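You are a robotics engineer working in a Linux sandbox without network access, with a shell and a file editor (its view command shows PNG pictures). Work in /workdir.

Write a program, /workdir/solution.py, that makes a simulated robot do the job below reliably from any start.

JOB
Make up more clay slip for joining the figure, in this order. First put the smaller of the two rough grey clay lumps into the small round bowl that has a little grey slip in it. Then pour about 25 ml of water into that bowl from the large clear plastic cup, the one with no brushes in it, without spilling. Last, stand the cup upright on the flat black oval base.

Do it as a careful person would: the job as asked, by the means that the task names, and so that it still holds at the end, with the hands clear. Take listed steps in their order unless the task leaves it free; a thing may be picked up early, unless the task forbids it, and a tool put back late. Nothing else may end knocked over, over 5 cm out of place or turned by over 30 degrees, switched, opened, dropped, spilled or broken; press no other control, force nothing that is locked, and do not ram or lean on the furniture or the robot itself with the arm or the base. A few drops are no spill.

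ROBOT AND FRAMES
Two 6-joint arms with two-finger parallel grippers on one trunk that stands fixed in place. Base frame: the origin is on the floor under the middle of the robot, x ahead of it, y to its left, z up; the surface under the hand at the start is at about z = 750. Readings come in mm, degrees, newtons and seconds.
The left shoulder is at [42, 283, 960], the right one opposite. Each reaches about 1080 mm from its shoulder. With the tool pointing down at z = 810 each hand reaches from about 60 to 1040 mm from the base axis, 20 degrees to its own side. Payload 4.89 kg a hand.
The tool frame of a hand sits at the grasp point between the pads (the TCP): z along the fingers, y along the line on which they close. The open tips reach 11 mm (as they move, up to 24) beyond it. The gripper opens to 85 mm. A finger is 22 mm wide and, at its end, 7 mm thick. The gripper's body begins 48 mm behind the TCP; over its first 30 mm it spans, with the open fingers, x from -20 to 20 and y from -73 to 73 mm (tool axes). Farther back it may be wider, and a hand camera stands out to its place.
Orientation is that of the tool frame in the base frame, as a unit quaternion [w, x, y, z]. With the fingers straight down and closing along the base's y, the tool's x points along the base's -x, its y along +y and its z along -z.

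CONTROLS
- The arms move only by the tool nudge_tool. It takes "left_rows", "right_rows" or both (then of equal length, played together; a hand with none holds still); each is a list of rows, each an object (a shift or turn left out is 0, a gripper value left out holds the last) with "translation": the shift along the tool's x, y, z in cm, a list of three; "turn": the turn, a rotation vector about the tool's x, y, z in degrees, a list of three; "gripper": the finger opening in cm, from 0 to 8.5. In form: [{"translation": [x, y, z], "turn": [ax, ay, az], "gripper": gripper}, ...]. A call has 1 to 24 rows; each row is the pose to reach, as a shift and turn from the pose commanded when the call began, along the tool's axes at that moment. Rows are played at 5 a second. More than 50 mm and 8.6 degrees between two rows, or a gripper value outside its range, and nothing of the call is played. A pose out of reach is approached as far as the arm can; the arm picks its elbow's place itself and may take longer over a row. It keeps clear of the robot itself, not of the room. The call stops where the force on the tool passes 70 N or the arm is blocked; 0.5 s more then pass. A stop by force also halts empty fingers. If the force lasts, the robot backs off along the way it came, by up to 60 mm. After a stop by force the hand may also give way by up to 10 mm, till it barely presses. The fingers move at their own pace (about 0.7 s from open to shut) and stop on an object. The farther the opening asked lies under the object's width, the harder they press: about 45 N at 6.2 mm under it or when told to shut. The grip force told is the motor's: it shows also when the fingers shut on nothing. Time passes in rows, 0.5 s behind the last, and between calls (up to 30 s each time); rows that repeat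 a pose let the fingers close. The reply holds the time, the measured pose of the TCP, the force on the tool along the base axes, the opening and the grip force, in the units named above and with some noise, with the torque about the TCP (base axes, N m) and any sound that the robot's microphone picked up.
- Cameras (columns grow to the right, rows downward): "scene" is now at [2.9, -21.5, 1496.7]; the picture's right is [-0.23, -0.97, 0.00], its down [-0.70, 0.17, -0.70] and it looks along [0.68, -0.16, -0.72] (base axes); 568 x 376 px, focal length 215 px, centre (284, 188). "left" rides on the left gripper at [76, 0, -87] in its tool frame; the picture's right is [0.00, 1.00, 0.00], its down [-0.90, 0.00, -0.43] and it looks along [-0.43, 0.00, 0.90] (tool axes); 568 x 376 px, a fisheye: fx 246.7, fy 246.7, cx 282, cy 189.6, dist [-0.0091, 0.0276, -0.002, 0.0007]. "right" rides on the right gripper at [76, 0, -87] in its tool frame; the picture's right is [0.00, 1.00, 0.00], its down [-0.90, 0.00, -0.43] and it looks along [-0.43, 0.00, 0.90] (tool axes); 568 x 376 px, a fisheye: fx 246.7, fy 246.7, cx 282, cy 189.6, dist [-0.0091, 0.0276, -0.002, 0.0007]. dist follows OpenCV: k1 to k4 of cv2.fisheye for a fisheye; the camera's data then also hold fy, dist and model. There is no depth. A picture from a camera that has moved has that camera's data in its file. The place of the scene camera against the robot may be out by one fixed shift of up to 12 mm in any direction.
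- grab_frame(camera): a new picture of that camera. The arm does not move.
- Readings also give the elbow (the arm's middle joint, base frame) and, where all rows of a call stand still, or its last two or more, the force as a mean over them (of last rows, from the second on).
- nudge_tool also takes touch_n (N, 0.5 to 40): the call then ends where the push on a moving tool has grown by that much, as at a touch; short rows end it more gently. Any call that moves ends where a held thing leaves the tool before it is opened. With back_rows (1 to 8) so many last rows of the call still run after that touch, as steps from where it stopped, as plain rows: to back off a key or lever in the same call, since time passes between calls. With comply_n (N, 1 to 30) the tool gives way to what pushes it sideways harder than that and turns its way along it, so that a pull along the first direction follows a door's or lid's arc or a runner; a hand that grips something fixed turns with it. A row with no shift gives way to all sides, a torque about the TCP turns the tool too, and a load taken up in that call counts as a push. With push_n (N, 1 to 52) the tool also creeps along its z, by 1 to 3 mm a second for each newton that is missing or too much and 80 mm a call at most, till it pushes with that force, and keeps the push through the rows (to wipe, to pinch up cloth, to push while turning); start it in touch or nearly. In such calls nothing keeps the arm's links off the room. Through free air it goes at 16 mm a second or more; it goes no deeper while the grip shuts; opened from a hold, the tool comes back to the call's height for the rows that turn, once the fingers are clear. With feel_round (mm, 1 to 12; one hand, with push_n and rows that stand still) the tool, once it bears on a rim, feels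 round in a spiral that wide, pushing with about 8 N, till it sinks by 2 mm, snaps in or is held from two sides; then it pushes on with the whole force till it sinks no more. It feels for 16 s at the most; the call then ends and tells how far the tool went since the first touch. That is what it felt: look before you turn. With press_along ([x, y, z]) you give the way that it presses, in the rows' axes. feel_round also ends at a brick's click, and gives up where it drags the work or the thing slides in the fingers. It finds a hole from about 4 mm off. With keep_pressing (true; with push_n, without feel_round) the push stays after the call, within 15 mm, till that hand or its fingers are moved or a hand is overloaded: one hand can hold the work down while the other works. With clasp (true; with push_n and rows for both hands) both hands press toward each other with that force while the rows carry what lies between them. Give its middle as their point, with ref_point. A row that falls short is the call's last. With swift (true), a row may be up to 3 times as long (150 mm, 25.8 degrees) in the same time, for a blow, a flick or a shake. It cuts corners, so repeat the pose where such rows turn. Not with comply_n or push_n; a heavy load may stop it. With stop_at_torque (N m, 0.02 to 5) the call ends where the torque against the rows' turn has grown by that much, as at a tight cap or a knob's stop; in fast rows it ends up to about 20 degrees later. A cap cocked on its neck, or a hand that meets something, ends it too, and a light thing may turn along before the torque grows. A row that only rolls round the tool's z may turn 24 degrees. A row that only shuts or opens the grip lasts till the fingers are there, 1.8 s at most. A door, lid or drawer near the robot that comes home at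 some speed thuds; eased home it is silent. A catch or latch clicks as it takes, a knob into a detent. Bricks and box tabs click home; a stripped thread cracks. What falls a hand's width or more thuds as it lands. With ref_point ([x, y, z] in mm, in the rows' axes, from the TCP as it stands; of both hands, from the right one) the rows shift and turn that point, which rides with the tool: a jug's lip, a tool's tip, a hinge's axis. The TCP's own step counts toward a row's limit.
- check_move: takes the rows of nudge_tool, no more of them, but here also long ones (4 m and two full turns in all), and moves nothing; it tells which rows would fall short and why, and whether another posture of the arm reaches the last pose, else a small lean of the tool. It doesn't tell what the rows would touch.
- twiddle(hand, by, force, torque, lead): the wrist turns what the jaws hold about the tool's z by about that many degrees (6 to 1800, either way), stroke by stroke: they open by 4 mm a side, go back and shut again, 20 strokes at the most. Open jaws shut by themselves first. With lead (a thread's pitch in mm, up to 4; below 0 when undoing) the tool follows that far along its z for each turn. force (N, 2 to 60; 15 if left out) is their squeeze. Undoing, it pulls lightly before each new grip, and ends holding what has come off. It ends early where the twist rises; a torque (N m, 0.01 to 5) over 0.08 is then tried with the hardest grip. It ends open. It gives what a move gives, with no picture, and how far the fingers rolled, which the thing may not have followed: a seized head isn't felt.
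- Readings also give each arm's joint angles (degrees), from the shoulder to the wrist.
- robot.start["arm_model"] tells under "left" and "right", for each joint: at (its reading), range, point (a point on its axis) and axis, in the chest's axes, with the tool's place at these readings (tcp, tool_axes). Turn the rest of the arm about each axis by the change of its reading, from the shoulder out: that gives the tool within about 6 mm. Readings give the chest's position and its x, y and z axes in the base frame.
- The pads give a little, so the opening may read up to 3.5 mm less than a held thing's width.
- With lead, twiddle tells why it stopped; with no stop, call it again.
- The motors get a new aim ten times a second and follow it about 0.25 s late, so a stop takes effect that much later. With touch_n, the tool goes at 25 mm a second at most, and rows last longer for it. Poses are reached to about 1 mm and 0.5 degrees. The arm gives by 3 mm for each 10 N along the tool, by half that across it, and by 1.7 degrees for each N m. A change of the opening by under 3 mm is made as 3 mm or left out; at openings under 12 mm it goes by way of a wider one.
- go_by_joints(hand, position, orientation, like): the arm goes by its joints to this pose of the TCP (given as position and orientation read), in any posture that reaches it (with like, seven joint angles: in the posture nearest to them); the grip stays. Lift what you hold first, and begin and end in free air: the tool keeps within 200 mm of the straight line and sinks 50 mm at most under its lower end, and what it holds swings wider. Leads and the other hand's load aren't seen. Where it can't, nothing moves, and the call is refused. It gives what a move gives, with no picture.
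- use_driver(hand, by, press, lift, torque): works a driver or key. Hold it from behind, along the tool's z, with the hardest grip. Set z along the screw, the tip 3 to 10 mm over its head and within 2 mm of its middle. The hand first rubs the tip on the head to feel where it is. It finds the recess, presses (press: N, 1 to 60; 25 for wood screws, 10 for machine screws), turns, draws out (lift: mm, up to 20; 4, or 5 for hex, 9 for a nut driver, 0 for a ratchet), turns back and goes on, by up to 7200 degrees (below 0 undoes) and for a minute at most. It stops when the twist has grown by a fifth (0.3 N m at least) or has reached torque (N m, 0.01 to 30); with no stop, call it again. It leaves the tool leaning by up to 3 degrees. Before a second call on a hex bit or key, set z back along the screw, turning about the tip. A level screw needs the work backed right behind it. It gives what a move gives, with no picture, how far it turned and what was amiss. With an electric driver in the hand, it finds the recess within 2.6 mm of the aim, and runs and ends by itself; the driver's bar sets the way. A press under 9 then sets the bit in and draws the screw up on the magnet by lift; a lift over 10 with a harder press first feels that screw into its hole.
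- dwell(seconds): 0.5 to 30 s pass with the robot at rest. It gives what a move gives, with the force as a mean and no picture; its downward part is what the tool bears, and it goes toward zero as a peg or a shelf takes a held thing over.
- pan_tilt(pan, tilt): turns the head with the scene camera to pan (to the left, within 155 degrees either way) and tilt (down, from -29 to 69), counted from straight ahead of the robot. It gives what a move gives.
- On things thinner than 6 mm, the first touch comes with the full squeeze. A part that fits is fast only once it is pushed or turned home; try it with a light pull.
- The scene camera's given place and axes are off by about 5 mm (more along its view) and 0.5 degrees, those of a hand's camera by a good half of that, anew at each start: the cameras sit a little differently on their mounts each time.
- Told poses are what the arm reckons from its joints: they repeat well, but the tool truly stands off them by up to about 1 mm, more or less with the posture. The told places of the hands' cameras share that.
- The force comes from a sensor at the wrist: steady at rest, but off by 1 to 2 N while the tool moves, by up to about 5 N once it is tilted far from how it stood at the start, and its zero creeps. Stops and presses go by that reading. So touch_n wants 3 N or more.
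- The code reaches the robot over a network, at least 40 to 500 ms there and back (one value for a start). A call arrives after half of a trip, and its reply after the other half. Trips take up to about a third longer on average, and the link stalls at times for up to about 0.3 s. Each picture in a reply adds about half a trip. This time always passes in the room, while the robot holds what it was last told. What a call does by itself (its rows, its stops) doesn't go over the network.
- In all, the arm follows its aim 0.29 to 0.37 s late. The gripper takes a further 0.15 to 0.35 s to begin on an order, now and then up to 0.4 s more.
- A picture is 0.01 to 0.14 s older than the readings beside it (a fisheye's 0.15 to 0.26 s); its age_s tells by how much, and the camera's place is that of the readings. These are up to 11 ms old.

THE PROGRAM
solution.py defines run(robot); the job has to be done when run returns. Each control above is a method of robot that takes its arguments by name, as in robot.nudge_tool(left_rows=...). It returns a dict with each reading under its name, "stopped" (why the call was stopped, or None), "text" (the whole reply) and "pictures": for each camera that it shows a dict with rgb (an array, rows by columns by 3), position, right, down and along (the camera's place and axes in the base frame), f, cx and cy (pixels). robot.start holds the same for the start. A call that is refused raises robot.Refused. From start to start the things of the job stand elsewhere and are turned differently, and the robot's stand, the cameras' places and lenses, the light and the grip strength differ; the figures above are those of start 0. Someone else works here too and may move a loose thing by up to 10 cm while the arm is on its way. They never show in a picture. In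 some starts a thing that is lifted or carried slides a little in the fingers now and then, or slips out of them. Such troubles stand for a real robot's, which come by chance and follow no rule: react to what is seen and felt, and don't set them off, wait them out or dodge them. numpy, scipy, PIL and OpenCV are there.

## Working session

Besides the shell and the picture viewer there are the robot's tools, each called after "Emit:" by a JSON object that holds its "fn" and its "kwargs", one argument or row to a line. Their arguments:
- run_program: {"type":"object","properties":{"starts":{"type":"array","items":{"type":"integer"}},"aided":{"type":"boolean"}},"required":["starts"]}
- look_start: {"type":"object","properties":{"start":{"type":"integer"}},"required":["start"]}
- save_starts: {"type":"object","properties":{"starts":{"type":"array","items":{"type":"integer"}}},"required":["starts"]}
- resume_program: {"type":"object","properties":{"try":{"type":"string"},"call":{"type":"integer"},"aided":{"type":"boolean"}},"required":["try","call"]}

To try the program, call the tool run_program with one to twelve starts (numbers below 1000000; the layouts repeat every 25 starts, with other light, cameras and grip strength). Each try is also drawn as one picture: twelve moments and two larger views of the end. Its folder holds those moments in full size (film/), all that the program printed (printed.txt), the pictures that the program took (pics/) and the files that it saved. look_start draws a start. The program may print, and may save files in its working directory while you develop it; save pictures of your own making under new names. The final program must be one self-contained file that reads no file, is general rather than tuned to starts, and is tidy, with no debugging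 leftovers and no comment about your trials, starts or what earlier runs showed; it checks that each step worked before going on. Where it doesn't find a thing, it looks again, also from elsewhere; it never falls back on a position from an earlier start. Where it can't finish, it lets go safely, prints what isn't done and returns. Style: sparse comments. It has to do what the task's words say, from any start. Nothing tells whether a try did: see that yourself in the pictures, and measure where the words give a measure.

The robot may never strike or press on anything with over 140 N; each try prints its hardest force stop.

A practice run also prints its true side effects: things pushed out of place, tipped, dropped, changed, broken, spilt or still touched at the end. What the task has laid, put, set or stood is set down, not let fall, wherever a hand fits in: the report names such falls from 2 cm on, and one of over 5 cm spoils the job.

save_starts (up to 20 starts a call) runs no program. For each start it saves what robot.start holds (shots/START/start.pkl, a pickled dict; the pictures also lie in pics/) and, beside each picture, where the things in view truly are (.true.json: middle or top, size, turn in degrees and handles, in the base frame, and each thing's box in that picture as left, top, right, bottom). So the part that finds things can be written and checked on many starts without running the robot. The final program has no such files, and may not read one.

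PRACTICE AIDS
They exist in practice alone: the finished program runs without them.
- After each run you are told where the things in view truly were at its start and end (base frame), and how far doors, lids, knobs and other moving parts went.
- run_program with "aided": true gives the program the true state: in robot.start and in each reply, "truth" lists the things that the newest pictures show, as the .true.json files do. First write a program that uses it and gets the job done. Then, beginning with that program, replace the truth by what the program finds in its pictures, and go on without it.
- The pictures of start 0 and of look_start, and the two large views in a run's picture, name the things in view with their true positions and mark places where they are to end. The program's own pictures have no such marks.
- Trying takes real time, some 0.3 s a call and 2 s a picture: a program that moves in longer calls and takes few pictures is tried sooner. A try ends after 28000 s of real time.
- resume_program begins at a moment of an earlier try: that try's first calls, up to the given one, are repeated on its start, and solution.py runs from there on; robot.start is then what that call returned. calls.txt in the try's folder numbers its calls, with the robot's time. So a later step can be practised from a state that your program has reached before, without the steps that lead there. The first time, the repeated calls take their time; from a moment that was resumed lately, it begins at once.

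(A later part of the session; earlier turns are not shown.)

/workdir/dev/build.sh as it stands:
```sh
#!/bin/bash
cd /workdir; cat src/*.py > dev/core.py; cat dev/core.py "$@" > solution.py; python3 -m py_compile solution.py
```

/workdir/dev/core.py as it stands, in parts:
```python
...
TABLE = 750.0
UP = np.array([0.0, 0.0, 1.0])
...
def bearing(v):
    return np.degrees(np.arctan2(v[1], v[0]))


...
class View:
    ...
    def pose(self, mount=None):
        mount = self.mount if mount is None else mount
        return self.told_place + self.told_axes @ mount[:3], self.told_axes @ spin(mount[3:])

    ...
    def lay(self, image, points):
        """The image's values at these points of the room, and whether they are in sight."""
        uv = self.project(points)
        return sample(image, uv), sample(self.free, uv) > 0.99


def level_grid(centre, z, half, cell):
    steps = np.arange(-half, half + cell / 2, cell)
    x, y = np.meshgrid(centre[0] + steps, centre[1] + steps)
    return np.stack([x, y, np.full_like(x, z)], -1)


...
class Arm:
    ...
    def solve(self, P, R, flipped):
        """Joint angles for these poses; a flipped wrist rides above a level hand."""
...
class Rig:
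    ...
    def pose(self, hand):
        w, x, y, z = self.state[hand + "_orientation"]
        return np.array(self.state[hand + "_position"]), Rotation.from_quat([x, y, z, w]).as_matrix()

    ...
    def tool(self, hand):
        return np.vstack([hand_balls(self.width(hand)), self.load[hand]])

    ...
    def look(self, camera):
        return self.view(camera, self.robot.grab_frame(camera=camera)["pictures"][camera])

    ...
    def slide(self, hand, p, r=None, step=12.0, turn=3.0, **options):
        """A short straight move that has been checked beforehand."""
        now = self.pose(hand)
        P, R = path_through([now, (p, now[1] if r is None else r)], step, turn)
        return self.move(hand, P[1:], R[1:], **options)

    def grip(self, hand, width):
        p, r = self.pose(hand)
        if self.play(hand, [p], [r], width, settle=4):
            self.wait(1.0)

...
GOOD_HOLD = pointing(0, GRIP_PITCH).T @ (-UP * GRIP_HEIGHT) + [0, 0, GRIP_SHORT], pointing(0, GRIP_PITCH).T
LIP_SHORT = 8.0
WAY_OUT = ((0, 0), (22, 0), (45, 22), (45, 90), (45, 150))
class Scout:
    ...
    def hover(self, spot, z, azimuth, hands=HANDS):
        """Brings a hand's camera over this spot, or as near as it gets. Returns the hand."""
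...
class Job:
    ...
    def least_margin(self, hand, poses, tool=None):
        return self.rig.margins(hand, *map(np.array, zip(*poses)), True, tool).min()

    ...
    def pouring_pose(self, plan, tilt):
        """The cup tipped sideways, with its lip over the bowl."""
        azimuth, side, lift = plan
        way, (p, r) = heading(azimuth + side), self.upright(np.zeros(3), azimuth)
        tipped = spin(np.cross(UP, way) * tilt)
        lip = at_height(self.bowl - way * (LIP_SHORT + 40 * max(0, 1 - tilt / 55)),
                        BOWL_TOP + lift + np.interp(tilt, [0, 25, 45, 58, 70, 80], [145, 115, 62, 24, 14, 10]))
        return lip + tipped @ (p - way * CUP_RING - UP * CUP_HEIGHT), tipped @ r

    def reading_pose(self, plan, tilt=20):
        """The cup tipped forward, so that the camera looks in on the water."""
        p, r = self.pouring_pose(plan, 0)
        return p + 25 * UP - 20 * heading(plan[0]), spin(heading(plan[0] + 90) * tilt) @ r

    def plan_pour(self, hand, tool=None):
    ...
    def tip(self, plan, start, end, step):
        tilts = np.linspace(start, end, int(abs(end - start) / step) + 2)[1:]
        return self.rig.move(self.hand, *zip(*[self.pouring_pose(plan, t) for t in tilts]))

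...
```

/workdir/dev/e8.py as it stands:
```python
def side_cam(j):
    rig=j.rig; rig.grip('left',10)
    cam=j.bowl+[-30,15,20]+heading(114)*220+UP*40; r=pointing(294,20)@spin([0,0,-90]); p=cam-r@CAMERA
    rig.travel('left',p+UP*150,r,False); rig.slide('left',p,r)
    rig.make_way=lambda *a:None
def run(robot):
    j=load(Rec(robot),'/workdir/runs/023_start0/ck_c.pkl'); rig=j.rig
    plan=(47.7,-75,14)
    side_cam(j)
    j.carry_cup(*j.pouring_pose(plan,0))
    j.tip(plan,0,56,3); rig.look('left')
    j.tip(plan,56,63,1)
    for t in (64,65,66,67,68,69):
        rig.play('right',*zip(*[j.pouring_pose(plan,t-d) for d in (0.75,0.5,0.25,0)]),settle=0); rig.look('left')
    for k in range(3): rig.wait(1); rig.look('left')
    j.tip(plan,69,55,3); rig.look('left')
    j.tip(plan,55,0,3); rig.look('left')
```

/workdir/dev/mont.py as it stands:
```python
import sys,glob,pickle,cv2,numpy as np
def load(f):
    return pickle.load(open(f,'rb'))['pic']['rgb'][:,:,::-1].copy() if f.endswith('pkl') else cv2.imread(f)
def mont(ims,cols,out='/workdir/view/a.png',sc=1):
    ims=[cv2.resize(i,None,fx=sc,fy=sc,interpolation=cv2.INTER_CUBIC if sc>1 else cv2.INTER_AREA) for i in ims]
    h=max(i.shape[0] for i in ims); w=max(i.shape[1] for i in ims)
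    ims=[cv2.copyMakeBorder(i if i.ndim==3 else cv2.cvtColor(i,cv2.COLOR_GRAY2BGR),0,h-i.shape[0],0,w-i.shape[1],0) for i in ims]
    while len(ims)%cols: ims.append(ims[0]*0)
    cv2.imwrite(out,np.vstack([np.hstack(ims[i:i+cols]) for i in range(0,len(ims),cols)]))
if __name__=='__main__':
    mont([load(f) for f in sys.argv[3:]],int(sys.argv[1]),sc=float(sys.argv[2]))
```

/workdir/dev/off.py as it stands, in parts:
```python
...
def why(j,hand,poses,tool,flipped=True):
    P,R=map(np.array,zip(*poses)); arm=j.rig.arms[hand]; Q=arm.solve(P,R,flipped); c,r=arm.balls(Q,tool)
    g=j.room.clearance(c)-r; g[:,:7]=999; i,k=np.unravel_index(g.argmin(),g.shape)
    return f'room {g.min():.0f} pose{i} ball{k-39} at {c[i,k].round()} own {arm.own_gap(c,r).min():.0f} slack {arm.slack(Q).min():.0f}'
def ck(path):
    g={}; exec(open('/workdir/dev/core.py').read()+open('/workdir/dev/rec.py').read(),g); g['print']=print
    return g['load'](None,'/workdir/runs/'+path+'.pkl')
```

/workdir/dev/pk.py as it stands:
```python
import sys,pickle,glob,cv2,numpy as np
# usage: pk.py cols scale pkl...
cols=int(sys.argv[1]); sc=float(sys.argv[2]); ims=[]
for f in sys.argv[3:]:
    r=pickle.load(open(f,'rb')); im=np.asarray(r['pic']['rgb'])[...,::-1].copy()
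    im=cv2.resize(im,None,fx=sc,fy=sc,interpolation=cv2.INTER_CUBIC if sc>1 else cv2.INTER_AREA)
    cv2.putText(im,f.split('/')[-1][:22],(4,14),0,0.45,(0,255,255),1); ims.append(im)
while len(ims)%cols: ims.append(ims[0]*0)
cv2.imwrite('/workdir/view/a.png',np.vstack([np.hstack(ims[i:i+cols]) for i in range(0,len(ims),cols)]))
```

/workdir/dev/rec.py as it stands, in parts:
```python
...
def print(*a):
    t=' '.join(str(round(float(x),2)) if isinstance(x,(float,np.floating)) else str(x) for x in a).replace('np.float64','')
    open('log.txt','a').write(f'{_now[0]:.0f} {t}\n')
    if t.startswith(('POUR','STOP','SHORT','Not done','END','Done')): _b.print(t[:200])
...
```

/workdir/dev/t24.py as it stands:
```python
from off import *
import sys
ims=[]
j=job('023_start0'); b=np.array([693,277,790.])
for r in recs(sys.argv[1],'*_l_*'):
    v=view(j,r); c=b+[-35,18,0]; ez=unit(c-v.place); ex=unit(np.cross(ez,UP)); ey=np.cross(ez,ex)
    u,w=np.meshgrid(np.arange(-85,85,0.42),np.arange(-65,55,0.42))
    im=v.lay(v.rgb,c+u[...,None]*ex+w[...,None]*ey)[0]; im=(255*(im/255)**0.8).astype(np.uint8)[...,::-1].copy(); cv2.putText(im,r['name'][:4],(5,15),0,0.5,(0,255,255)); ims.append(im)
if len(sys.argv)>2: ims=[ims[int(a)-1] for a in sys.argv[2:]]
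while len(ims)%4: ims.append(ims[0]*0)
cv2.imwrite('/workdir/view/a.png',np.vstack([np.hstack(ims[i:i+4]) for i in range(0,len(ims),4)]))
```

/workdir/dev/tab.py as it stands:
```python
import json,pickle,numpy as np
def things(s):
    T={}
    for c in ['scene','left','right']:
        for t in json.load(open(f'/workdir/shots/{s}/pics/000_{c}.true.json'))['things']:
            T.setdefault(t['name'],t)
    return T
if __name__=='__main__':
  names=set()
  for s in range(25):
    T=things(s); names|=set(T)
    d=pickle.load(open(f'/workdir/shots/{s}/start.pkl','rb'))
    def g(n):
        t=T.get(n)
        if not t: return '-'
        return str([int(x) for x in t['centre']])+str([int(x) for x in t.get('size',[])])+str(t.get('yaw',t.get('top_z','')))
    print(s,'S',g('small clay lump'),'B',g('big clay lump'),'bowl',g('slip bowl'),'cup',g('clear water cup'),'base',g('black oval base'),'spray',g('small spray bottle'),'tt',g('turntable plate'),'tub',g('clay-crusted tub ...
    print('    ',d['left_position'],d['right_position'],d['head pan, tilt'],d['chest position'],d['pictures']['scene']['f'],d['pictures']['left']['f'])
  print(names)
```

View /workdir/view/a.png

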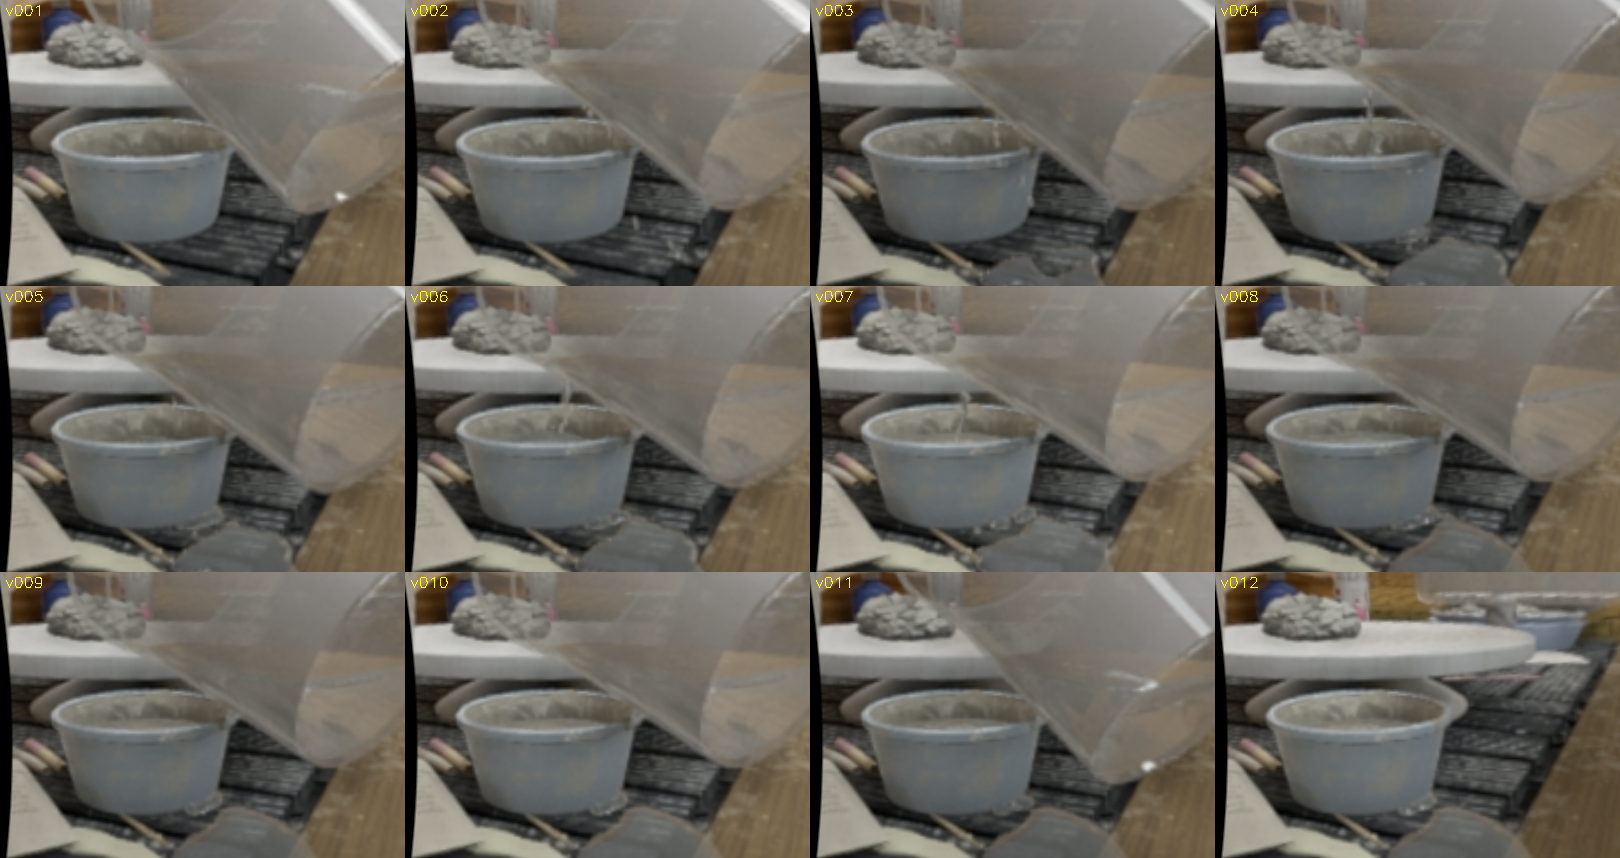

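```bash
cd /workdir
sed -i 's/^LIP_SHORT = 8.0/LIP_AHEAD = 14.0/; s/self.bowl - way \* (LIP_SHORT + 40 \* max(0, 1 - tilt \/ 55))/self.bowl + way * (LIP_AHEAD - 60 * max(0, 1 - tilt \/ 55))/' src/5*.py; bash dev/build.sh
cat > dev/t23.py <<'E'
from off import *
for run in ('023_start0','023_start11'):
    j=ck(run+'/ck_c'); rig=j.rig; hand='right'; nat=bearing(j.bowl-j.rig.arms[hand].base); loaded=rig.tool(hand)
    print(j.plan_pour(hand))
    for side in (-90,-75,-60,-45,60):
      for lift in (0,8,16):
        row=[]
        for turn in range(-50,51,10):
            plan=(nat+turn,side,lift)
            poses=[j.reading_pose(plan)] + [j.pouring_pose(plan, t) for t in (0, 25, 45, 58, 65, 72, 80)]
            row.append(j.least_margin(hand,poses,loaded))
        plan=(nat-50+10*np.argmax(row),side,lift)
        print(side,lift,np.round(row).astype(int).clip(-99),round(plan[0]),why(j,hand,[j.reading_pose(plan)] + [j.pouring_pose(plan, t) for t in (0, 25, 45, 58, 65, 72, 80)],loaded))
E
python3 dev/t23.py
```

```text
(0.75, (np.float64(47.74447407160296), -75, 24))
-90 0 [-66 -66 -66 -66 -66 -58 -18 -18 -24 -66 -99] 68 room -18 pose5 ball4 at [665. 240. 786.] own 121 slack 11
-90 8 [-66 -66 -66 -66 -66 -63 -16 -18 -24 -66 -99] 58 room -16 pose6 ball4 at [657. 247. 793.] own 112 slack 6
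-90 16 [-66 -66 -66 -66 -66 -66 -10 -15 -24 -66 -99] 58 room -10 pose6 ball4 at [657. 247. 801.] own 112 slack 5
-75 0 [-66 -66 -66 -66 -59  -9 -52 -66 -99 -99 -99] 48 room -9 pose5 ball2 at [656. 271. 794.] own 102 slack 13
-75 8 [-66 -66 -66 -66 -66  -2 -53 -66 -99 -99 -99] 48 room -2 pose6 ball3 at [652. 253. 803.] own 102 slack 12
-75 16 [-66 -66 -66 -66 -66   4 -53 -66 -99 -99 -99] 48 room 4 pose7 ball5 at [646. 211. 826.] own 102 slack 11
-60 0 [-66 -66 -66 -66 -66 -66 -66 -99 -99 -99 -99] -2 room -4 pose5 ball23 at [669. 376. 809.] own -9 slack -16
-60 8 [-66 -66 -66 -66 -66 -66 -66 -99 -99 -99 -99] -2 room -4 pose5 ball23 at [669. 376. 817.] own -9 slack -16
-60 16 [-66 -66 -66 -66 -66 -66 -66 -99 -99 -99 -99] -2 room -3 pose6 ball23 at [670. 375. 834.] own -9 slack -16
-45 0 [-66 -66 -66 -66 -99 -99 -99 -99 -99 -99 -99] -2 room 1 pose5 ball51 at [653. 272. 798.] own -10 slack -16
-45 8 [-66 -66 -66 -66 -99 -99 -99 -99 -99 -99 -99] -2 room 9 pose5 ball51 at [652. 272. 806.] own -10 slack -16
-45 16 [-66 -66 -66 -66 -99 -99 -99 -99 -99 -99 -99] -2 room 16 pose5 ball51 at [651. 271. 813.] own -10 slack -16
60 0 [-99 -99 -99 -66 -66 -66 -66 -66 -66 -66 -99] 28 room -33 pose4 ball62 at [659. 169. 809.] own 21 slack -16
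60 8 [-99 -99 -99 -66 -66 -66 -66 -66 -66 -66 -99] 28 room -27 pose4 ball62 at [658. 169. 816.] own 20 slack -16
60 16 [-99 -99 -99 -66 -66 -66 -66 -66 -66 -66 -99] 28 room -19 pose4 ball62 at [658. 168. 824.] own 20 slack -16
(2.0, (np.float64(-28.157181103774708), -60, 14))
-90 0 [-23 -26 -31 -33 -33 -20 -17 -52 -62 -99 -99] -18 room -17 pose5 ball4 at [ 577. -691.  789.] own 115 slack 11
-90 8 [-15 -21 -31 -33 -33 -20 -14 -52 -62 -99 -99] -18 room -14 pose6 ball4 at [ 577. -689.  796.] own 115 slack 11
-90 16 [-12 -21 -30 -31 -31 -20  -9 -52 -62 -99 -99] -18 room -9 pose2 ball62 at [ 644. -630.  872.] own 115 slack 11
-75 0 [-26 -30 -33 -27 -15  -7  -7 -50 -51 -99 -99] -28 room -7 pose6 ball3 at [ 583. -684.  798.] own 104 slack 13
-75 8 [-25 -30 -33 -27 -15  -4   0 -50 -52 -99 -99] -18 room 0 pose6 ball3 at [ 578. -690.  806.] own 116 slack 4
-75 16 [-25 -30 -32 -27 -14  -4   8 -50 -53 -99 -99] -18 room 8 pose6 ball3 at [ 578. -690.  814.] own 116 slack 4
-60 0 [-33 -33 -20  -9  -2  -1  -1 -51 -99 -99 -99] -28 room -1 pose4 ball1 at [ 594. -678.  794.] own 105 slack 15
-60 8 [-33 -33 -20  -9   4   6   6 -52 -99 -99 -99] -28 room 6 pose4 ball1 at [ 594. -678.  802.] own 105 slack 15
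-60 16 [-31 -31 -20  -9   4  14  14 -53 -99 -99 -99] -28 room 14 pose4 ball1 at [ 594. -678.  810.] own 105 slack 15
-45 0 [-27 -15  -6   5   5   5 -55 -99 -99 -99 -99] -48 room 5 pose4 ball63 at [ 617. -675.  833.] own 66 slack 29
-45 8 [-27 -15  -4   9  10   9 -55 -99 -99 -99 -99] -38 room 10 pose4 ball41 at [ 613. -663.  799.] own 90 slack 17
-45 16 [-27 -14  -4  13  15  14 -56 -99 -99 -99 -99] -38 room 15 pose4 ball41 at [ 613. -663.  807.] own 90 slack 16
60 0 [-99 -53 -11 -15 -26 -30 -30 -30 -30 -30 -30] -58 room -11 pose7 ball20 at [ 677. -653.  887.] own 23 slack 14
60 8 [-99 -54  -4 -13 -21 -22 -22 -22 -22 -24 -50] -58 room -4 pose4 ball32 at [ 554. -745.  811.] own 23 slack 14
60 16 [-99 -54   2  -7 -13 -14 -14 -15 -14 -17 -51] -58 room 2 pose4 ball62 at [ 541. -719.  829.] own 23 slack 14
```

```bash
cd /workdir; sed -i 's/plan=(47.7,-75,14)/plan=(47.7,-75,16)/; s/for t in (64,65,66,67,68,69)/for t in (63,64,65,66,67,68)/; s/j.tip(plan,56,63,1)/j.tip(plan,56,62,1)/; s/j.tip(plan,69,55,3)/j.tip(plan,68,55,3)/' dev/e8.py; bash dev/build.sh dev/rec.py dev/e8.py
```

```text
(no output)
```

Emit:
{"fn": "resume_program", "kwargs": {
  "try": "023_start0",
  "call": 76
}}

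```text
start 0: the program ran to its end; ended at 215 s after 32 calls; force stops 0; side effects: water cup is still touched; picture: runs/027_start0/film.png
truly, at the start (base frame, mm): small clay lump middle [732.0, 72.0, 820.0]; slip bowl middle [693.0, 276.0, 770.0], turned -90.0 degrees; clear water cup middle [880.0, -148.0, 804.0], turned -142.0 degrees; black oval base middle [499.0, -181.0, 754.0], turned -27.0 degrees; spray button middle [735.0, -141.0, 876.0], slid to -0.0 (shut 0.0, open 6.0); cream plastic smoother middle [672.0, 340.0, 751.0], turned -6.0 degrees; clay-crusted tub middle [700.0, 426.0, 812.0], turned -50.0 degrees; small spray bottle middle [735.0, -141.0, 807.0], turned -90.0 degrees; small split ring middle [713.0, -358.0, 799.0], turned -90.0 degrees; big clay lump middle [802.0, 157.0, 821.0]; clay rabbit charm middle [749.0, -328.0, 809.0], turned -118.0 degrees; turntable plate middle [786.0, 115.0, 804.0], turned to -0.0 degrees (shut 0.0, open 360.0); blue paint tube middle [748.0, 322.0, 761.0], turned -36.0 degrees; grey wooden stick middle [775.0, 272.0, 754.0], turned -26.0 degrees; paint-stained tissue middle [738.0, -228.0, 751.0], its own corners [[638.0, -237.0, 750.0], [673.0, -305.0, 751.0], [838.0, -220.0, 751.0], [804.0, -152.0, 751.0]], 100% lying open; grey tissue middle [752.0, -243.0, 750.0], its own corners [[643.0, -273.0, 750.0], [697.0, -342.0, 750.0], [861.0, -213.0, 750.0], [806.0, -144.0, 750.0]], 100% lying open
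truly, at the end (base frame, mm): slip bowl middle [694.0, 277.0, 770.0], turned -90.0 degrees; clear water cup middle [611.0, 318.0, 898.0], turned -136.0 degrees; black oval base middle [499.0, -181.0, 754.0], turned -27.0 degrees; cream plastic smoother middle [672.0, 340.0, 751.0], turned -6.0 degrees; toothpick middle [672.0, 319.0, 751.0], turned -29.0 degrees; clay-crusted tub middle [700.0, 426.0, 812.0], turned -50.0 degrees; blue paint tube middle [748.0, 322.0, 761.0], turned -36.0 degrees; blue ball tool middle [746.0, 379.0, 756.0], turned 176.0 degrees; pink-tipped stick middle [766.0, 263.0, 754.0], turned -31.0 degrees; grey wooden stick middle [775.0, 272.0, 754.0], turned -26.0 degrees; big clay lump middle [803.0, 157.0, 821.0]; turntable plate middle [786.0, 115.0, 804.0], turned to -0.4 degrees (shut 0.0, open 360.0); white turntable middle [786.0, 115.0, 772.0], turned -90.0 degrees; blue cone tool middle [869.0, 369.0, 754.0], turned -60.0 degrees; blue paddle tool middle [883.0, 369.0, 754.0], turned -61.0 degrees; lid middle [876.0, 477.0, 835.0], turned -50.0 degrees
truly, parts that move: spray button slides from 0 (shut) to 6 (open) mm: -0 at the start, -0 to -0 on the way, -0 at the end; turntable plate turns from 0 (shut) to 360 (open) degrees: -0 at the start, -0.4 to -0 on the way, -0.4 at the end
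```

```bash
cd /workdir; python3 dev/t24.py 027_start0 2 3 4 5 6 7 8 12
```

```text
(no output)
```

View /workdir/view/a.png

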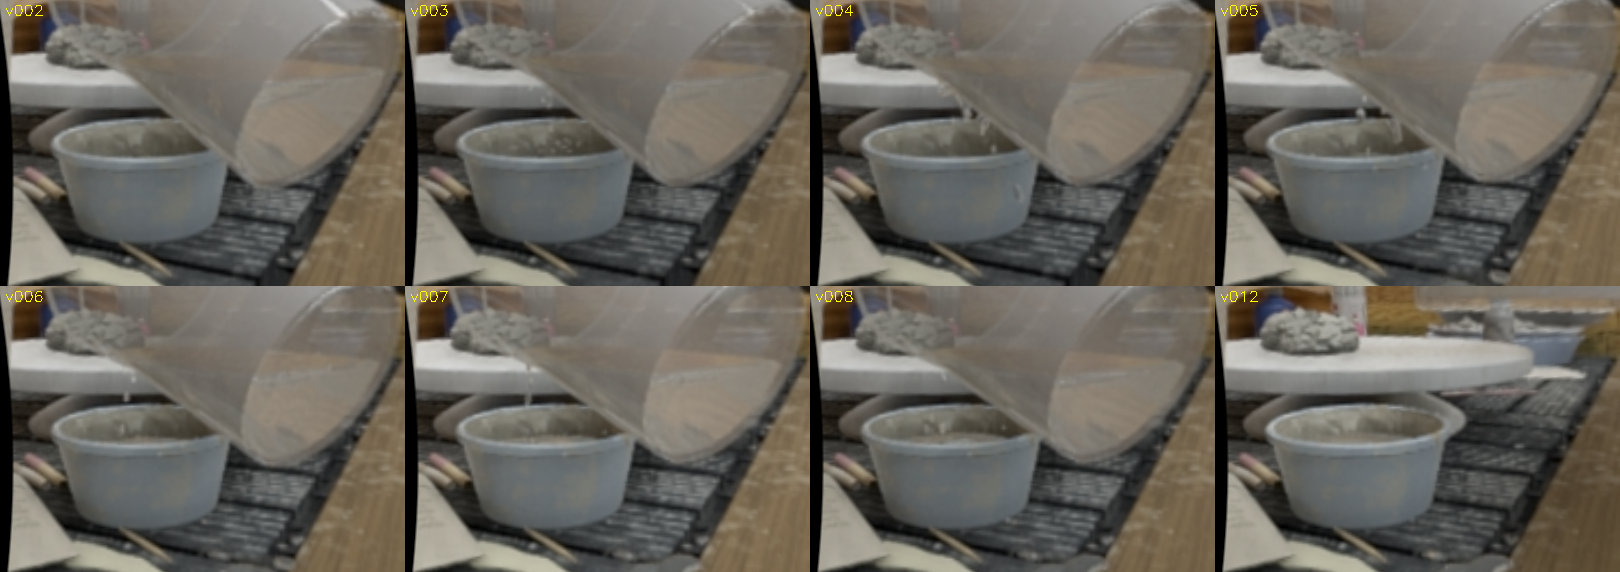

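```bash
cd /workdir; python3 dev/tab.py | cut -c1-150; cat > dev/t23.py <<'E'
from off import *
j=ck('023_start0/ck_c'); rig=j.rig; hand='right'; arm=rig.arms[hand]
print(arm.low,arm.high)
for plan in ((48,-75,0),(48,-60,0),(40,-60,0),(55,-60,0)):
    poses=[j.reading_pose(plan)] + [j.pouring_pose(plan, t) for t in (0, 25, 45, 58, 65, 72, 80)]
    P,R=map(np.array,zip(*poses)); print(plan); print(arm.solve(P,R,True)[[0,1,3,5,6,7]].round())
E
python3 dev/t23.py
```

```text
0 S [732, 72, 820][]835.0 B [802, 157, 821][]839.0 bowl [693, 276, 770][86, 86, 41]-90.0 cup [880, -148, 804][93, 91, 109]-142.0 base [499, -181, 754]
     [513.0, 225.8, 1022.6] [515.5, -220.5, 1060.5] [-13.6, 45.8] [-0.1, -0.1, 959.9] 215.3 246.7
1 S [632, -28, 820][]835.0 B [702, 57, 821][]839.0 bowl [593, 176, 770][86, 86, 41]-90.0 cup [780, -248, 804][93, 91, 109]-142.0 base [419, -311, 754]
     [539.0, 155.0, 1107.9] [617.0, -332.2, 1072.0] [-7.8, 55.2] [0.0, -0.1, 959.9] 250.3 246.7
2 S [632, 72, 820][]835.0 B [702, 157, 821][]839.0 bowl [593, 277, 770][86, 86, 41]-90.0 cup [780, -148, 804][93, 91, 109]-142.0 base [344, -139, 754]
     [608.2, 270.9, 1084.5] [548.8, -111.6, 1124.3] [-8.5, 56.2] [0.1, -0.0, 959.9] 255.3 246.7
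3 S [682, 22, 820][]835.0 B - bowl [643, 226, 770][86, 86, 41]-90.0 cup [830, -198, 804][93, 91, 109]-142.0 base [422, -158, 754][90, 106, 9]-69.0 spr
     [555.4, 309.7, 1059.0] [634.6, -241.1, 1072.4] [-10.2, 47.9] [-0.0, 0.0, 960.0] 291.5 246.7
4 S [732, 22, 820][]835.0 B [802, 107, 821][]839.0 bowl [693, 226, 770][86, 86, 41]-90.0 cup [880, -198, 804][93, 91, 109]-142.0 base [398, -224, 754]
     [533.3, 173.9, 1112.0] [495.8, -261.6, 1089.4] [-1.0, 55.7] [0.1, -0.1, 959.8] 255.7 246.7
5 S [732, 72, 820][]835.0 B - bowl [693, 276, 770][86, 86, 41]-90.0 cup [880, -148, 804][93, 91, 109]-142.0 base [435, -21, 754][90, 106, 9]-65.0 spra
     [599.8, 430.5, 1029.8] [550.1, -109.2, 1076.7] [-0.6, 54.5] [0.2, -0.0, 959.9] 274.0 246.7
6 S [682, 72, 820][]835.0 B - bowl [643, 276, 770][86, 86, 41]-90.0 cup [830, -148, 804][93, 91, 109]-142.0 base [466, 159, 754][90, 106, 9]144.0 spra
     [579.2, 481.4, 1056.8] [549.0, -112.3, 1064.7] [-3.3, 53.7] [0.0, 0.0, 959.9] 270.8 246.7
7 S [632, -28, 820][]835.0 B [702, 57, 821][]839.0 bowl [593, 176, 770][86, 86, 41]-90.0 cup [780, -248, 804][93, 91, 109]-142.0 base [467, -1, 754][9
     [540.1, 288.4, 1071.1] [620.0, -176.3, 1036.9] [6.7, 46.0] [0.0, 0.1, 959.8] 246.1 246.7
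8 S [632, 72, 820][]835.0 B [702, 157, 821][]839.0 bowl [593, 276, 770][86, 86, 41]-90.0 cup [780, -148, 804][93, 91, 109]-142.0 base [419, -131, 754]
     [510.3, 232.0, 1086.0] [530.4, -182.7, 1026.5] [11.9, 51.8] [-0.1, -0.0, 959.8] 254.4 246.7
9 S [732, 22, 820][]835.0 B - bowl [693, 226, 770][86, 86, 41]-90.0 cup [880, -198, 804][93, 91, 109]-142.0 base [440, 34, 754][90, 106, 9]-124.0 spra
     [608.2, 412.2, 1042.1] [543.9, -135.4, 1110.5] [-11.7, 49.0] [-0.2, 0.1, 959.9] 274.2 246.7
10 S [682, 22, 820][]835.0 B [752, 107, 821][]839.0 bowl [643, 226, 770][86, 86, 41]-90.0 cup [830, -198, 804][93, 91, 109]-142.0 base [466, -252, 754
     [589.3, 239.0, 1023.2] [562.6, -283.6, 1034.9] [8.2, 50.2] [0.0, 0.0, 959.9] 268.3 246.7
11 S [498, -891, 820][]835.0 B [608, -880, 821][]839.0 bowl [615, -719, 770][86, 86, 41]-135.0 cup [447, -1151, 804][93, 91, 109]173.0 base [65, -886,
     [473.9, -12.7, 1129.4] [473.5, -574.3, 1022.3] [-61.7, 34.7] [0.2, -0.1, 960.0] 256.9 246.7
12 S [682, 72, 820][]835.0 B - bowl [643, 277, 770][86, 86, 41]-90.0 cup [830, -148, 804][93, 91, 109]-142.0 base [457, -104, 754][90, 106, 9]-152.0 s
     [471.6, 303.3, 1128.4] [524.9, -195.8, 1076.2] [12.1, 45.5] [-0.1, -0.0, 959.9] 294.5 246.7
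13 S [682, 22, 820][]835.0 B [752, 107, 821][]839.0 bowl [643, 226, 770][86, 86, 41]-90.0 cup [830, -198, 804][93, 91, 109]-142.0 base [479, -17, 754]
     [512.9, 227.4, 1057.6] [583.8, -133.1, 1091.3] [-6.5, 42.1] [0.0, -0.1, 959.9] 250.0 246.7
14 S [682, 22, 820][]835.0 B - bowl [643, 226, 770][86, 86, 41]-90.0 cup [584, -214, 804][93, 91, 109]17.0 base [455, -37, 754][90, 106, 9]-137.0 spra
     [562.4, 278.0, 1095.4] [616.5, -261.4, 1060.5] [-12.7, 51.3] [0.1, 0.1, 960.0] 238.5 246.7
15 S [682, 72, 820][]835.0 B - bowl [643, 277, 770][86, 86, 41]-90.0 cup [830, -148, 804][93, 91, 109]-142.0 base [441, -166, 754][90, 106, 9]77.0 spr
     [631.8, 416.5, 1022.2] [530.6, -179.2, 1070.0] [-12.2, 55.0] [0.1, 0.1, 960.0] 220.4 246.7
16 S [682, 72, 820][]835.0 B [752, 157, 821][]839.0 bowl [643, 276, 770][86, 86, 41]-90.0 cup [830, -148, 804][93, 91, 109]-142.0 base [535, -87, 754]
     [687.1, 343.0, 1032.2] [618.8, -236.5, 1093.3] [19.2, 40.6] [0.1, -0.0, 960.2] 246.9 246.7
17 S [632, 22, 820][]835.0 B [702, 107, 821][]839.0 bowl [593, 227, 770][86, 86, 41]-90.0 cup [780, -198, 804][93, 91, 109]-142.0 base [479, -289, 754
     [521.0, 207.0, 1056.4] [528.0, -188.2, 1086.9] [3.0, 45.2] [0.0, -0.1, 959.9] 254.8 246.7
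18 S [682, 22, 820][]835.0 B - bowl [643, 226, 770][86, 86, 41]-90.0 cup [830, -198, 804][93, 91, 109]-142.0 base [532, -123, 754][90, 106, 9]-143.0 s
     [599.0, 340.4, 1052.5] [657.7, -285.7, 1045.7] [5.6, 53.9] [-0.0, 0.1, 960.1] 233.3 246.7
19 S [632, 72, 820][]835.0 B - bowl [593, 276, 770][86, 86, 41]-90.0 cup [780, -148, 804][93, 91, 109]-142.0 base [402, -63, 754][90, 106, 9]-141.0 sp
     [619.2, 436.7, 1053.4] [552.5, -90.5, 1073.3] [11.1, 44.8] [-0.0, -0.0, 959.8] 212.7 246.7
20 S [682, 22, 820][]835.0 B - bowl [643, 226, 770][86, 86, 41]-90.0 cup [830, -198, 804][93, 91, 109]-142.0 base [353, -256, 754][90, 106, 9]91.0 spr
     [616.9, 304.6, 1070.1] [541.1, -275.2, 1081.2] [-10.6, 46.8] [0.1, -0.1, 960.0] 267.5 246.7
21 S [682, 72, 820][]835.0 B [752, 157, 821][]839.0 bowl [643, 276, 770][86, 86, 41]-90.0 cup [830, -148, 804][93, 91, 109]-142.0 base [499, 73, 754][
     [508.5, 312.0, 1037.2] [548.3, -116.1, 1061.7] [9.3, 37.8] [0.1, -0.1, 960.0] 217.4 246.7
22 S [682, 22, 820][]835.0 B [752, 107, 821][]839.0 bowl [643, 226, 770][86, 86, 41]-90.0 cup [830, -198, 804][93, 91, 109]-142.0 base [422, -274, 754
     [646.3, 271.3, 1051.2] [625.6, -327.9, 1058.9] [-1.8, 46.3] [0.2, 0.0, 959.8] 245.8 246.7
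23 S [732, 22, 820][]835.0 B - bowl [693, 226, 770][86, 86, 41]-90.0 cup [880, -198, 804][93, 91, 109]-142.0 base [460, 13, 754][90, 106, 9]61.0 spray
     [564.3, 380.0, 1047.2] [644.4, -194.6, 1059.1] [13.9, 49.7] [0.0, 0.2, 960.0] 265.0 246.7
24 S [632, 22, 820][]835.0 B - bowl [593, 227, 770][86, 86, 41]-90.0 cup [780, -198, 804][93, 91, 109]-142.0 base [374, 103, 754][90, 106, 9]102.0 spr
     [542.0, 330.4, 1065.3] [545.6, -126.5, 1109.8] [6.2, 52.8] [-0.0, 0.0, 960.0] 271.8 246.7
{'grey tissue', 'pink-tipped stick', 'clay bear charm', 'small clay lump', 'blue paint tube', 'small spray bottle', 'white pen', 'paint-stained tissue
[-170.  -95.    2.  -66. -170. -175.] [170. 112. 164. 273. 170. 175.]
(48, -75, 0)
[[ 44.  62.  29. -40. -87.  -3.]
 [ 44.  55.  56.  -1. -86.  -2.]
 [ 36.  62.  45. -12. -61.  33.]
 [ 32.  67.  40. -12. -49.  50.]
 [ 31.  69.  38. -12. -45.  56.]
 [ 30.  69.  37. -11. -41.  64.]]
(48, -60, 0)
[[ 43.  57.  40. -35. -86.  -4.]
 [ 43.  51.  62.   2. -85.  -2.]
 [ 35.  68.  30. -35. -60.  24.]
 [ 31.  85.   0. -57. -47.  33.]
 [ 30.  86.   0. -59. -43.  36.]
 [ 29.  86.   0. -62. -38.  39.]]
(40, -60, 0)
[[ 46.  61.  32. -39. -95.   4.]
 [ 46.  54.  57.  -0. -96.   2.]
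 [ 37.  66.  33. -30. -68.  32.]
 [ 33.  80.   9. -47. -54.  42.]
 [ 32.  85.   0. -53. -49.  46.]
 [ 30.  85.   0. -54. -43.  50.]]
(55, -60, 0)
[[ 40.  55.  44. -34. -79. -10.]
 [ 40.  50.  65.   3. -76.  -6.]
 [ 33.  72.  23. -42. -54.  17.]
 [ 30.  86.   0. -63. -43.  23.]
 [ 29.  86.   0. -66. -39.  25.]
 [ 28.  87.   0. -71. -34.  27.]]
```

```bash
cd /workdir; sed -i 's/^LIP_AHEAD = 14.0/LIP_AHEAD = 25.0/' src/50_job.py; sed -i 's/LIP_AHEAD - 60 \*/LIP_AHEAD - 70 */' src/55_cupjob.py; bash dev/build.sh; cat > dev/t23.py <<'E'
from off import *
j=ck('023_start0/ck_c'); rig=j.rig; hand='right'; arm=rig.arms[hand]
for side in (-80,-75,-70):
  for az in (42,48,54):
    for lift in (10,16):
        plan=(az,side,lift)
        print(plan,why(j,hand,[j.pouring_pose(plan, t) for t in (0, 25, 45, 58, 65, 72)],rig.tool(hand)))
E
python3 dev/t23.py
```

```text
(42, -80, 10) room -5 pose5 ball3 at [660. 256. 802.] own 94 slack 31
(42, -80, 16) room 0 pose5 ball4 at [655. 239. 809.] own 94 slack 31
(48, -80, 10) room -7 pose5 ball5 at [652. 211. 813.] own 103 slack 29
(48, -80, 16) room -4 pose5 ball5 at [652. 211. 819.] own 103 slack 29
(54, -80, 10) room -14 pose5 ball5 at [660. 207. 813.] own 111 slack 22
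(54, -80, 16) room -11 pose5 ball5 at [660. 207. 819.] own 111 slack 22
(42, -75, 10) room -2 pose5 ball3 at [659. 251. 805.] own 94 slack 26
(42, -75, 16) room 2 pose5 ball5 at [648. 211. 826.] own 94 slack 26
(48, -75, 10) room -8 pose5 ball5 at [655. 206. 820.] own 103 slack 20
(48, -75, 16) room -4 pose5 ball5 at [655. 206. 826.] own 103 slack 20
(54, -75, 10) room -13 pose5 ball5 at [663. 203. 820.] own 111 slack 10
(54, -75, 16) room -7 pose5 ball5 at [663. 203. 826.] own 111 slack 9
(42, -70, 10) room -1 pose3 ball4 at [657. 227. 815.] own 95 slack 15
(42, -70, 16) room 2 pose5 ball4 at [656. 228. 818.] own 95 slack 15
(48, -70, 10) room -7 pose5 ball4 at [662. 224. 812.] own 103 slack 5
(48, -70, 16) room -3 pose5 ball4 at [662. 224. 818.] own 103 slack 4
(54, -70, 10) room -11 pose4 ball4 at [668. 221. 813.] own 112 slack -16
(54, -70, 16) room -8 pose4 ball4 at [668. 221. 819.] own 112 slack -16
```

```bash
cd /workdir; sed -i 's/plan=(47.7,-75,16)/plan=(40,-75,17)/' dev/e8.py; python3 - <<'E'
s=open('/workdir/dev/e8.py').read()
s=s.replace("j.tip(plan,55,0,3); rig.look('left')","j.tip(plan,55,0,3); rig.look('left'); top(j)")
s=s.replace("def run(robot):","""def top(j):
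    rig=j.rig; p,r=rig.pose('right'); rig.slide('right',p+[-60,-250,40],r,step=25)
    p,r=rig.pose('left'); rig.slide('left',p+UP*150,r); rig.grip('left',85)
    j.scout.hover(j.bowl+[-50,20,0],TABLE+260,0,['left']); rig.look('left')
def run(robot):""")
open('/workdir/dev/e8.py','w').write(s)
s=open('/workdir/dev/t24.py').read()
s=s.replace("while len(ims)%4","""g=level_grid(b-[35,-10,0],TABLE,125,250/404).transpose(1,0,2)[::-1,::-1][60:60+286,:405]
ims[-1]=(255*(v.lay(v.rgb,g)[0]/255)**0.7).astype(np.uint8)[...,::-1]
while len(ims)%4""")
open('/workdir/dev/t24.py','w').write(s)
E
bash dev/build.sh dev/rec.py dev/e8.py
```

```text
(no output)
```

Emit:
{"fn": "resume_program", "kwargs": {
  "try": "023_start0",
  "call": 76
}}

```text
start 0: the program ran to its end; ended at 234 s after 38 calls; force stops 0; side effects: water cup is still touched; picture: runs/028_start0/film.png
truly, at the start (base frame, mm): small clay lump middle [732.0, 72.0, 820.0]; slip bowl middle [693.0, 276.0, 770.0], turned -90.0 degrees; clear water cup middle [880.0, -148.0, 804.0], turned -142.0 degrees; black oval base middle [499.0, -181.0, 754.0], turned -27.0 degrees; spray button middle [735.0, -141.0, 876.0], slid to -0.0 (shut 0.0, open 6.0); cream plastic smoother middle [672.0, 340.0, 751.0], turned -6.0 degrees; clay-crusted tub middle [700.0, 426.0, 812.0], turned -50.0 degrees; small spray bottle middle [735.0, -141.0, 807.0], turned -90.0 degrees; small split ring middle [713.0, -358.0, 799.0], turned -90.0 degrees; big clay lump middle [802.0, 157.0, 821.0]; clay rabbit charm middle [749.0, -328.0, 809.0], turned -118.0 degrees; turntable plate middle [786.0, 115.0, 804.0], turned to -0.0 degrees (shut 0.0, open 360.0); blue paint tube middle [748.0, 322.0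, 761.0], turned -36.0 degrees; grey wooden stick middle [775.0, 272.0, 754.0], turned -26.0 degrees; paint-stained tissue middle [738.0, -228.0, 751.0], its own corners [[638.0, -237.0, 750.0], [673.0, -305.0, 751.0], [838.0, -220.0, 751.0], [804.0, -152.0, 751.0]], 100% lying open; grey tissue middle [752.0, -243.0, 750.0], its own corners [[643.0, -273.0, 750.0], [697.0, -342.0, 750.0], [861.0, -213.0, 750.0], [806.0, -144.0, 750.0]], 100% lying open
truly, at the end (base frame, mm): small clay lump middle [697.0, 276.0, 764.0]; slip bowl middle [694.0, 277.0, 770.0], turned -90.0 degrees; clear water cup middle [558.0, 78.0, 939.0], turned -144.0 degrees; black oval base middle [499.0, -181.0, 754.0], turned -27.0 degrees; blue paint tube middle [748.0, 322.0, 761.0], turned -36.0 degrees; clay-crusted tub middle [700.0, 426.0, 812.0], turned -50.0 degrees; pink-tipped stick middle [766.0, 263.0, 754.0], turned -31.0 degrees; toothpick middle [672.0, 319.0, 751.0], turned -29.0 degrees; grey wooden stick middle [775.0, 272.0, 754.0], turned -26.0 degrees; cream plastic smoother middle [672.0, 340.0, 751.0], turned -6.0 degrees; blue ball tool middle [746.0, 379.0, 756.0], turned 176.0 degrees; big clay lump middle [803.0, 157.0, 821.0]; lid middle [758.0, 414.0, 764.0], turned -16.0 degrees; lid middle [845.0, 354.0, 764.0], turned -150.0 degrees; pink paint pot middle [855.0, 337.0, 764.0], turned -150.0 degrees; turntable plate middle [786.0, 115.0, 804.0], turned to -0.4 degrees (shut 0.0, open 360.0)
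truly, parts that move: spray button slides from 0 (shut) to 6 (open) mm: -0 at the start, -0 to -0 on the way, -0 at the end; turntable plate turns from 0 (shut) to 360 (open) degrees: -0 at the start, -0.4 to -0 on the way, -0.4 at the end
```

```bash
cd /workdir; python3 dev/t24.py 028_start0 2 3 4 5 6 7 12 13
```

```text
(no output)
```

View /workdir/view/a.png

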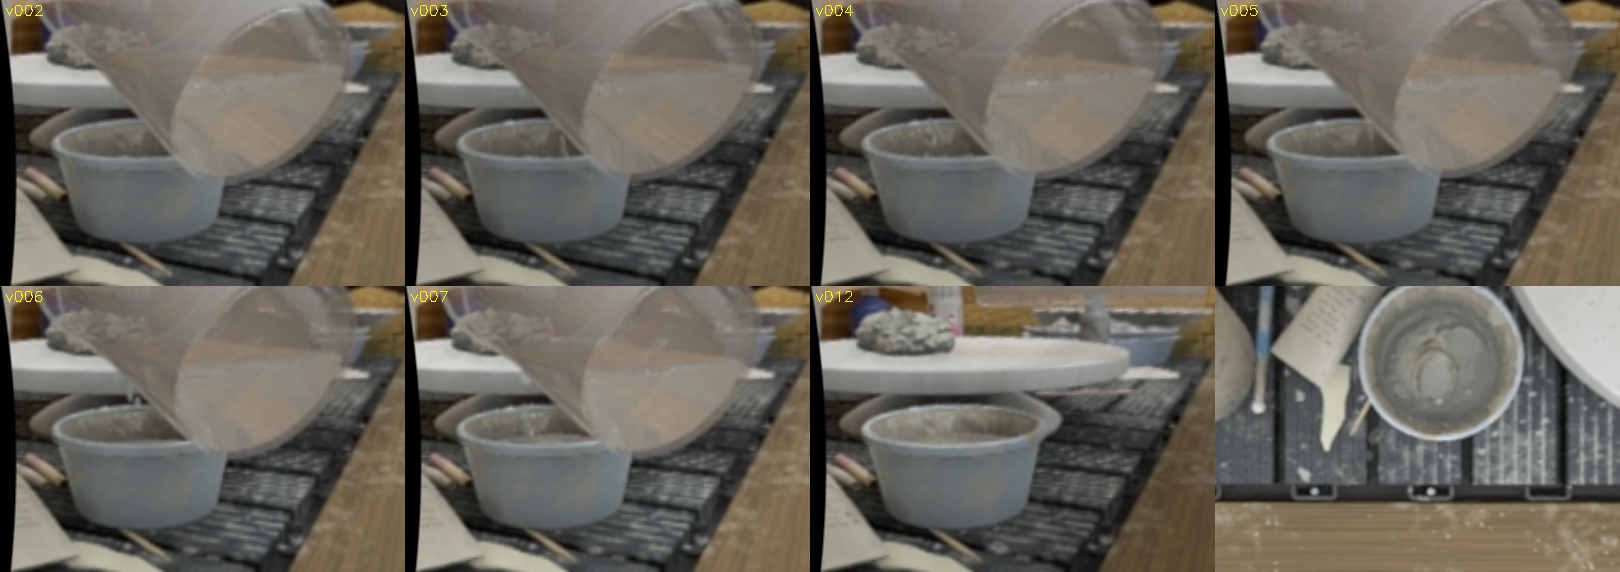

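```bash
cd /workdir
python3 dev/pk.py 3 0.9 runs/023_start0/v05[3-8]*.pkl
```

```text
(no output)
```

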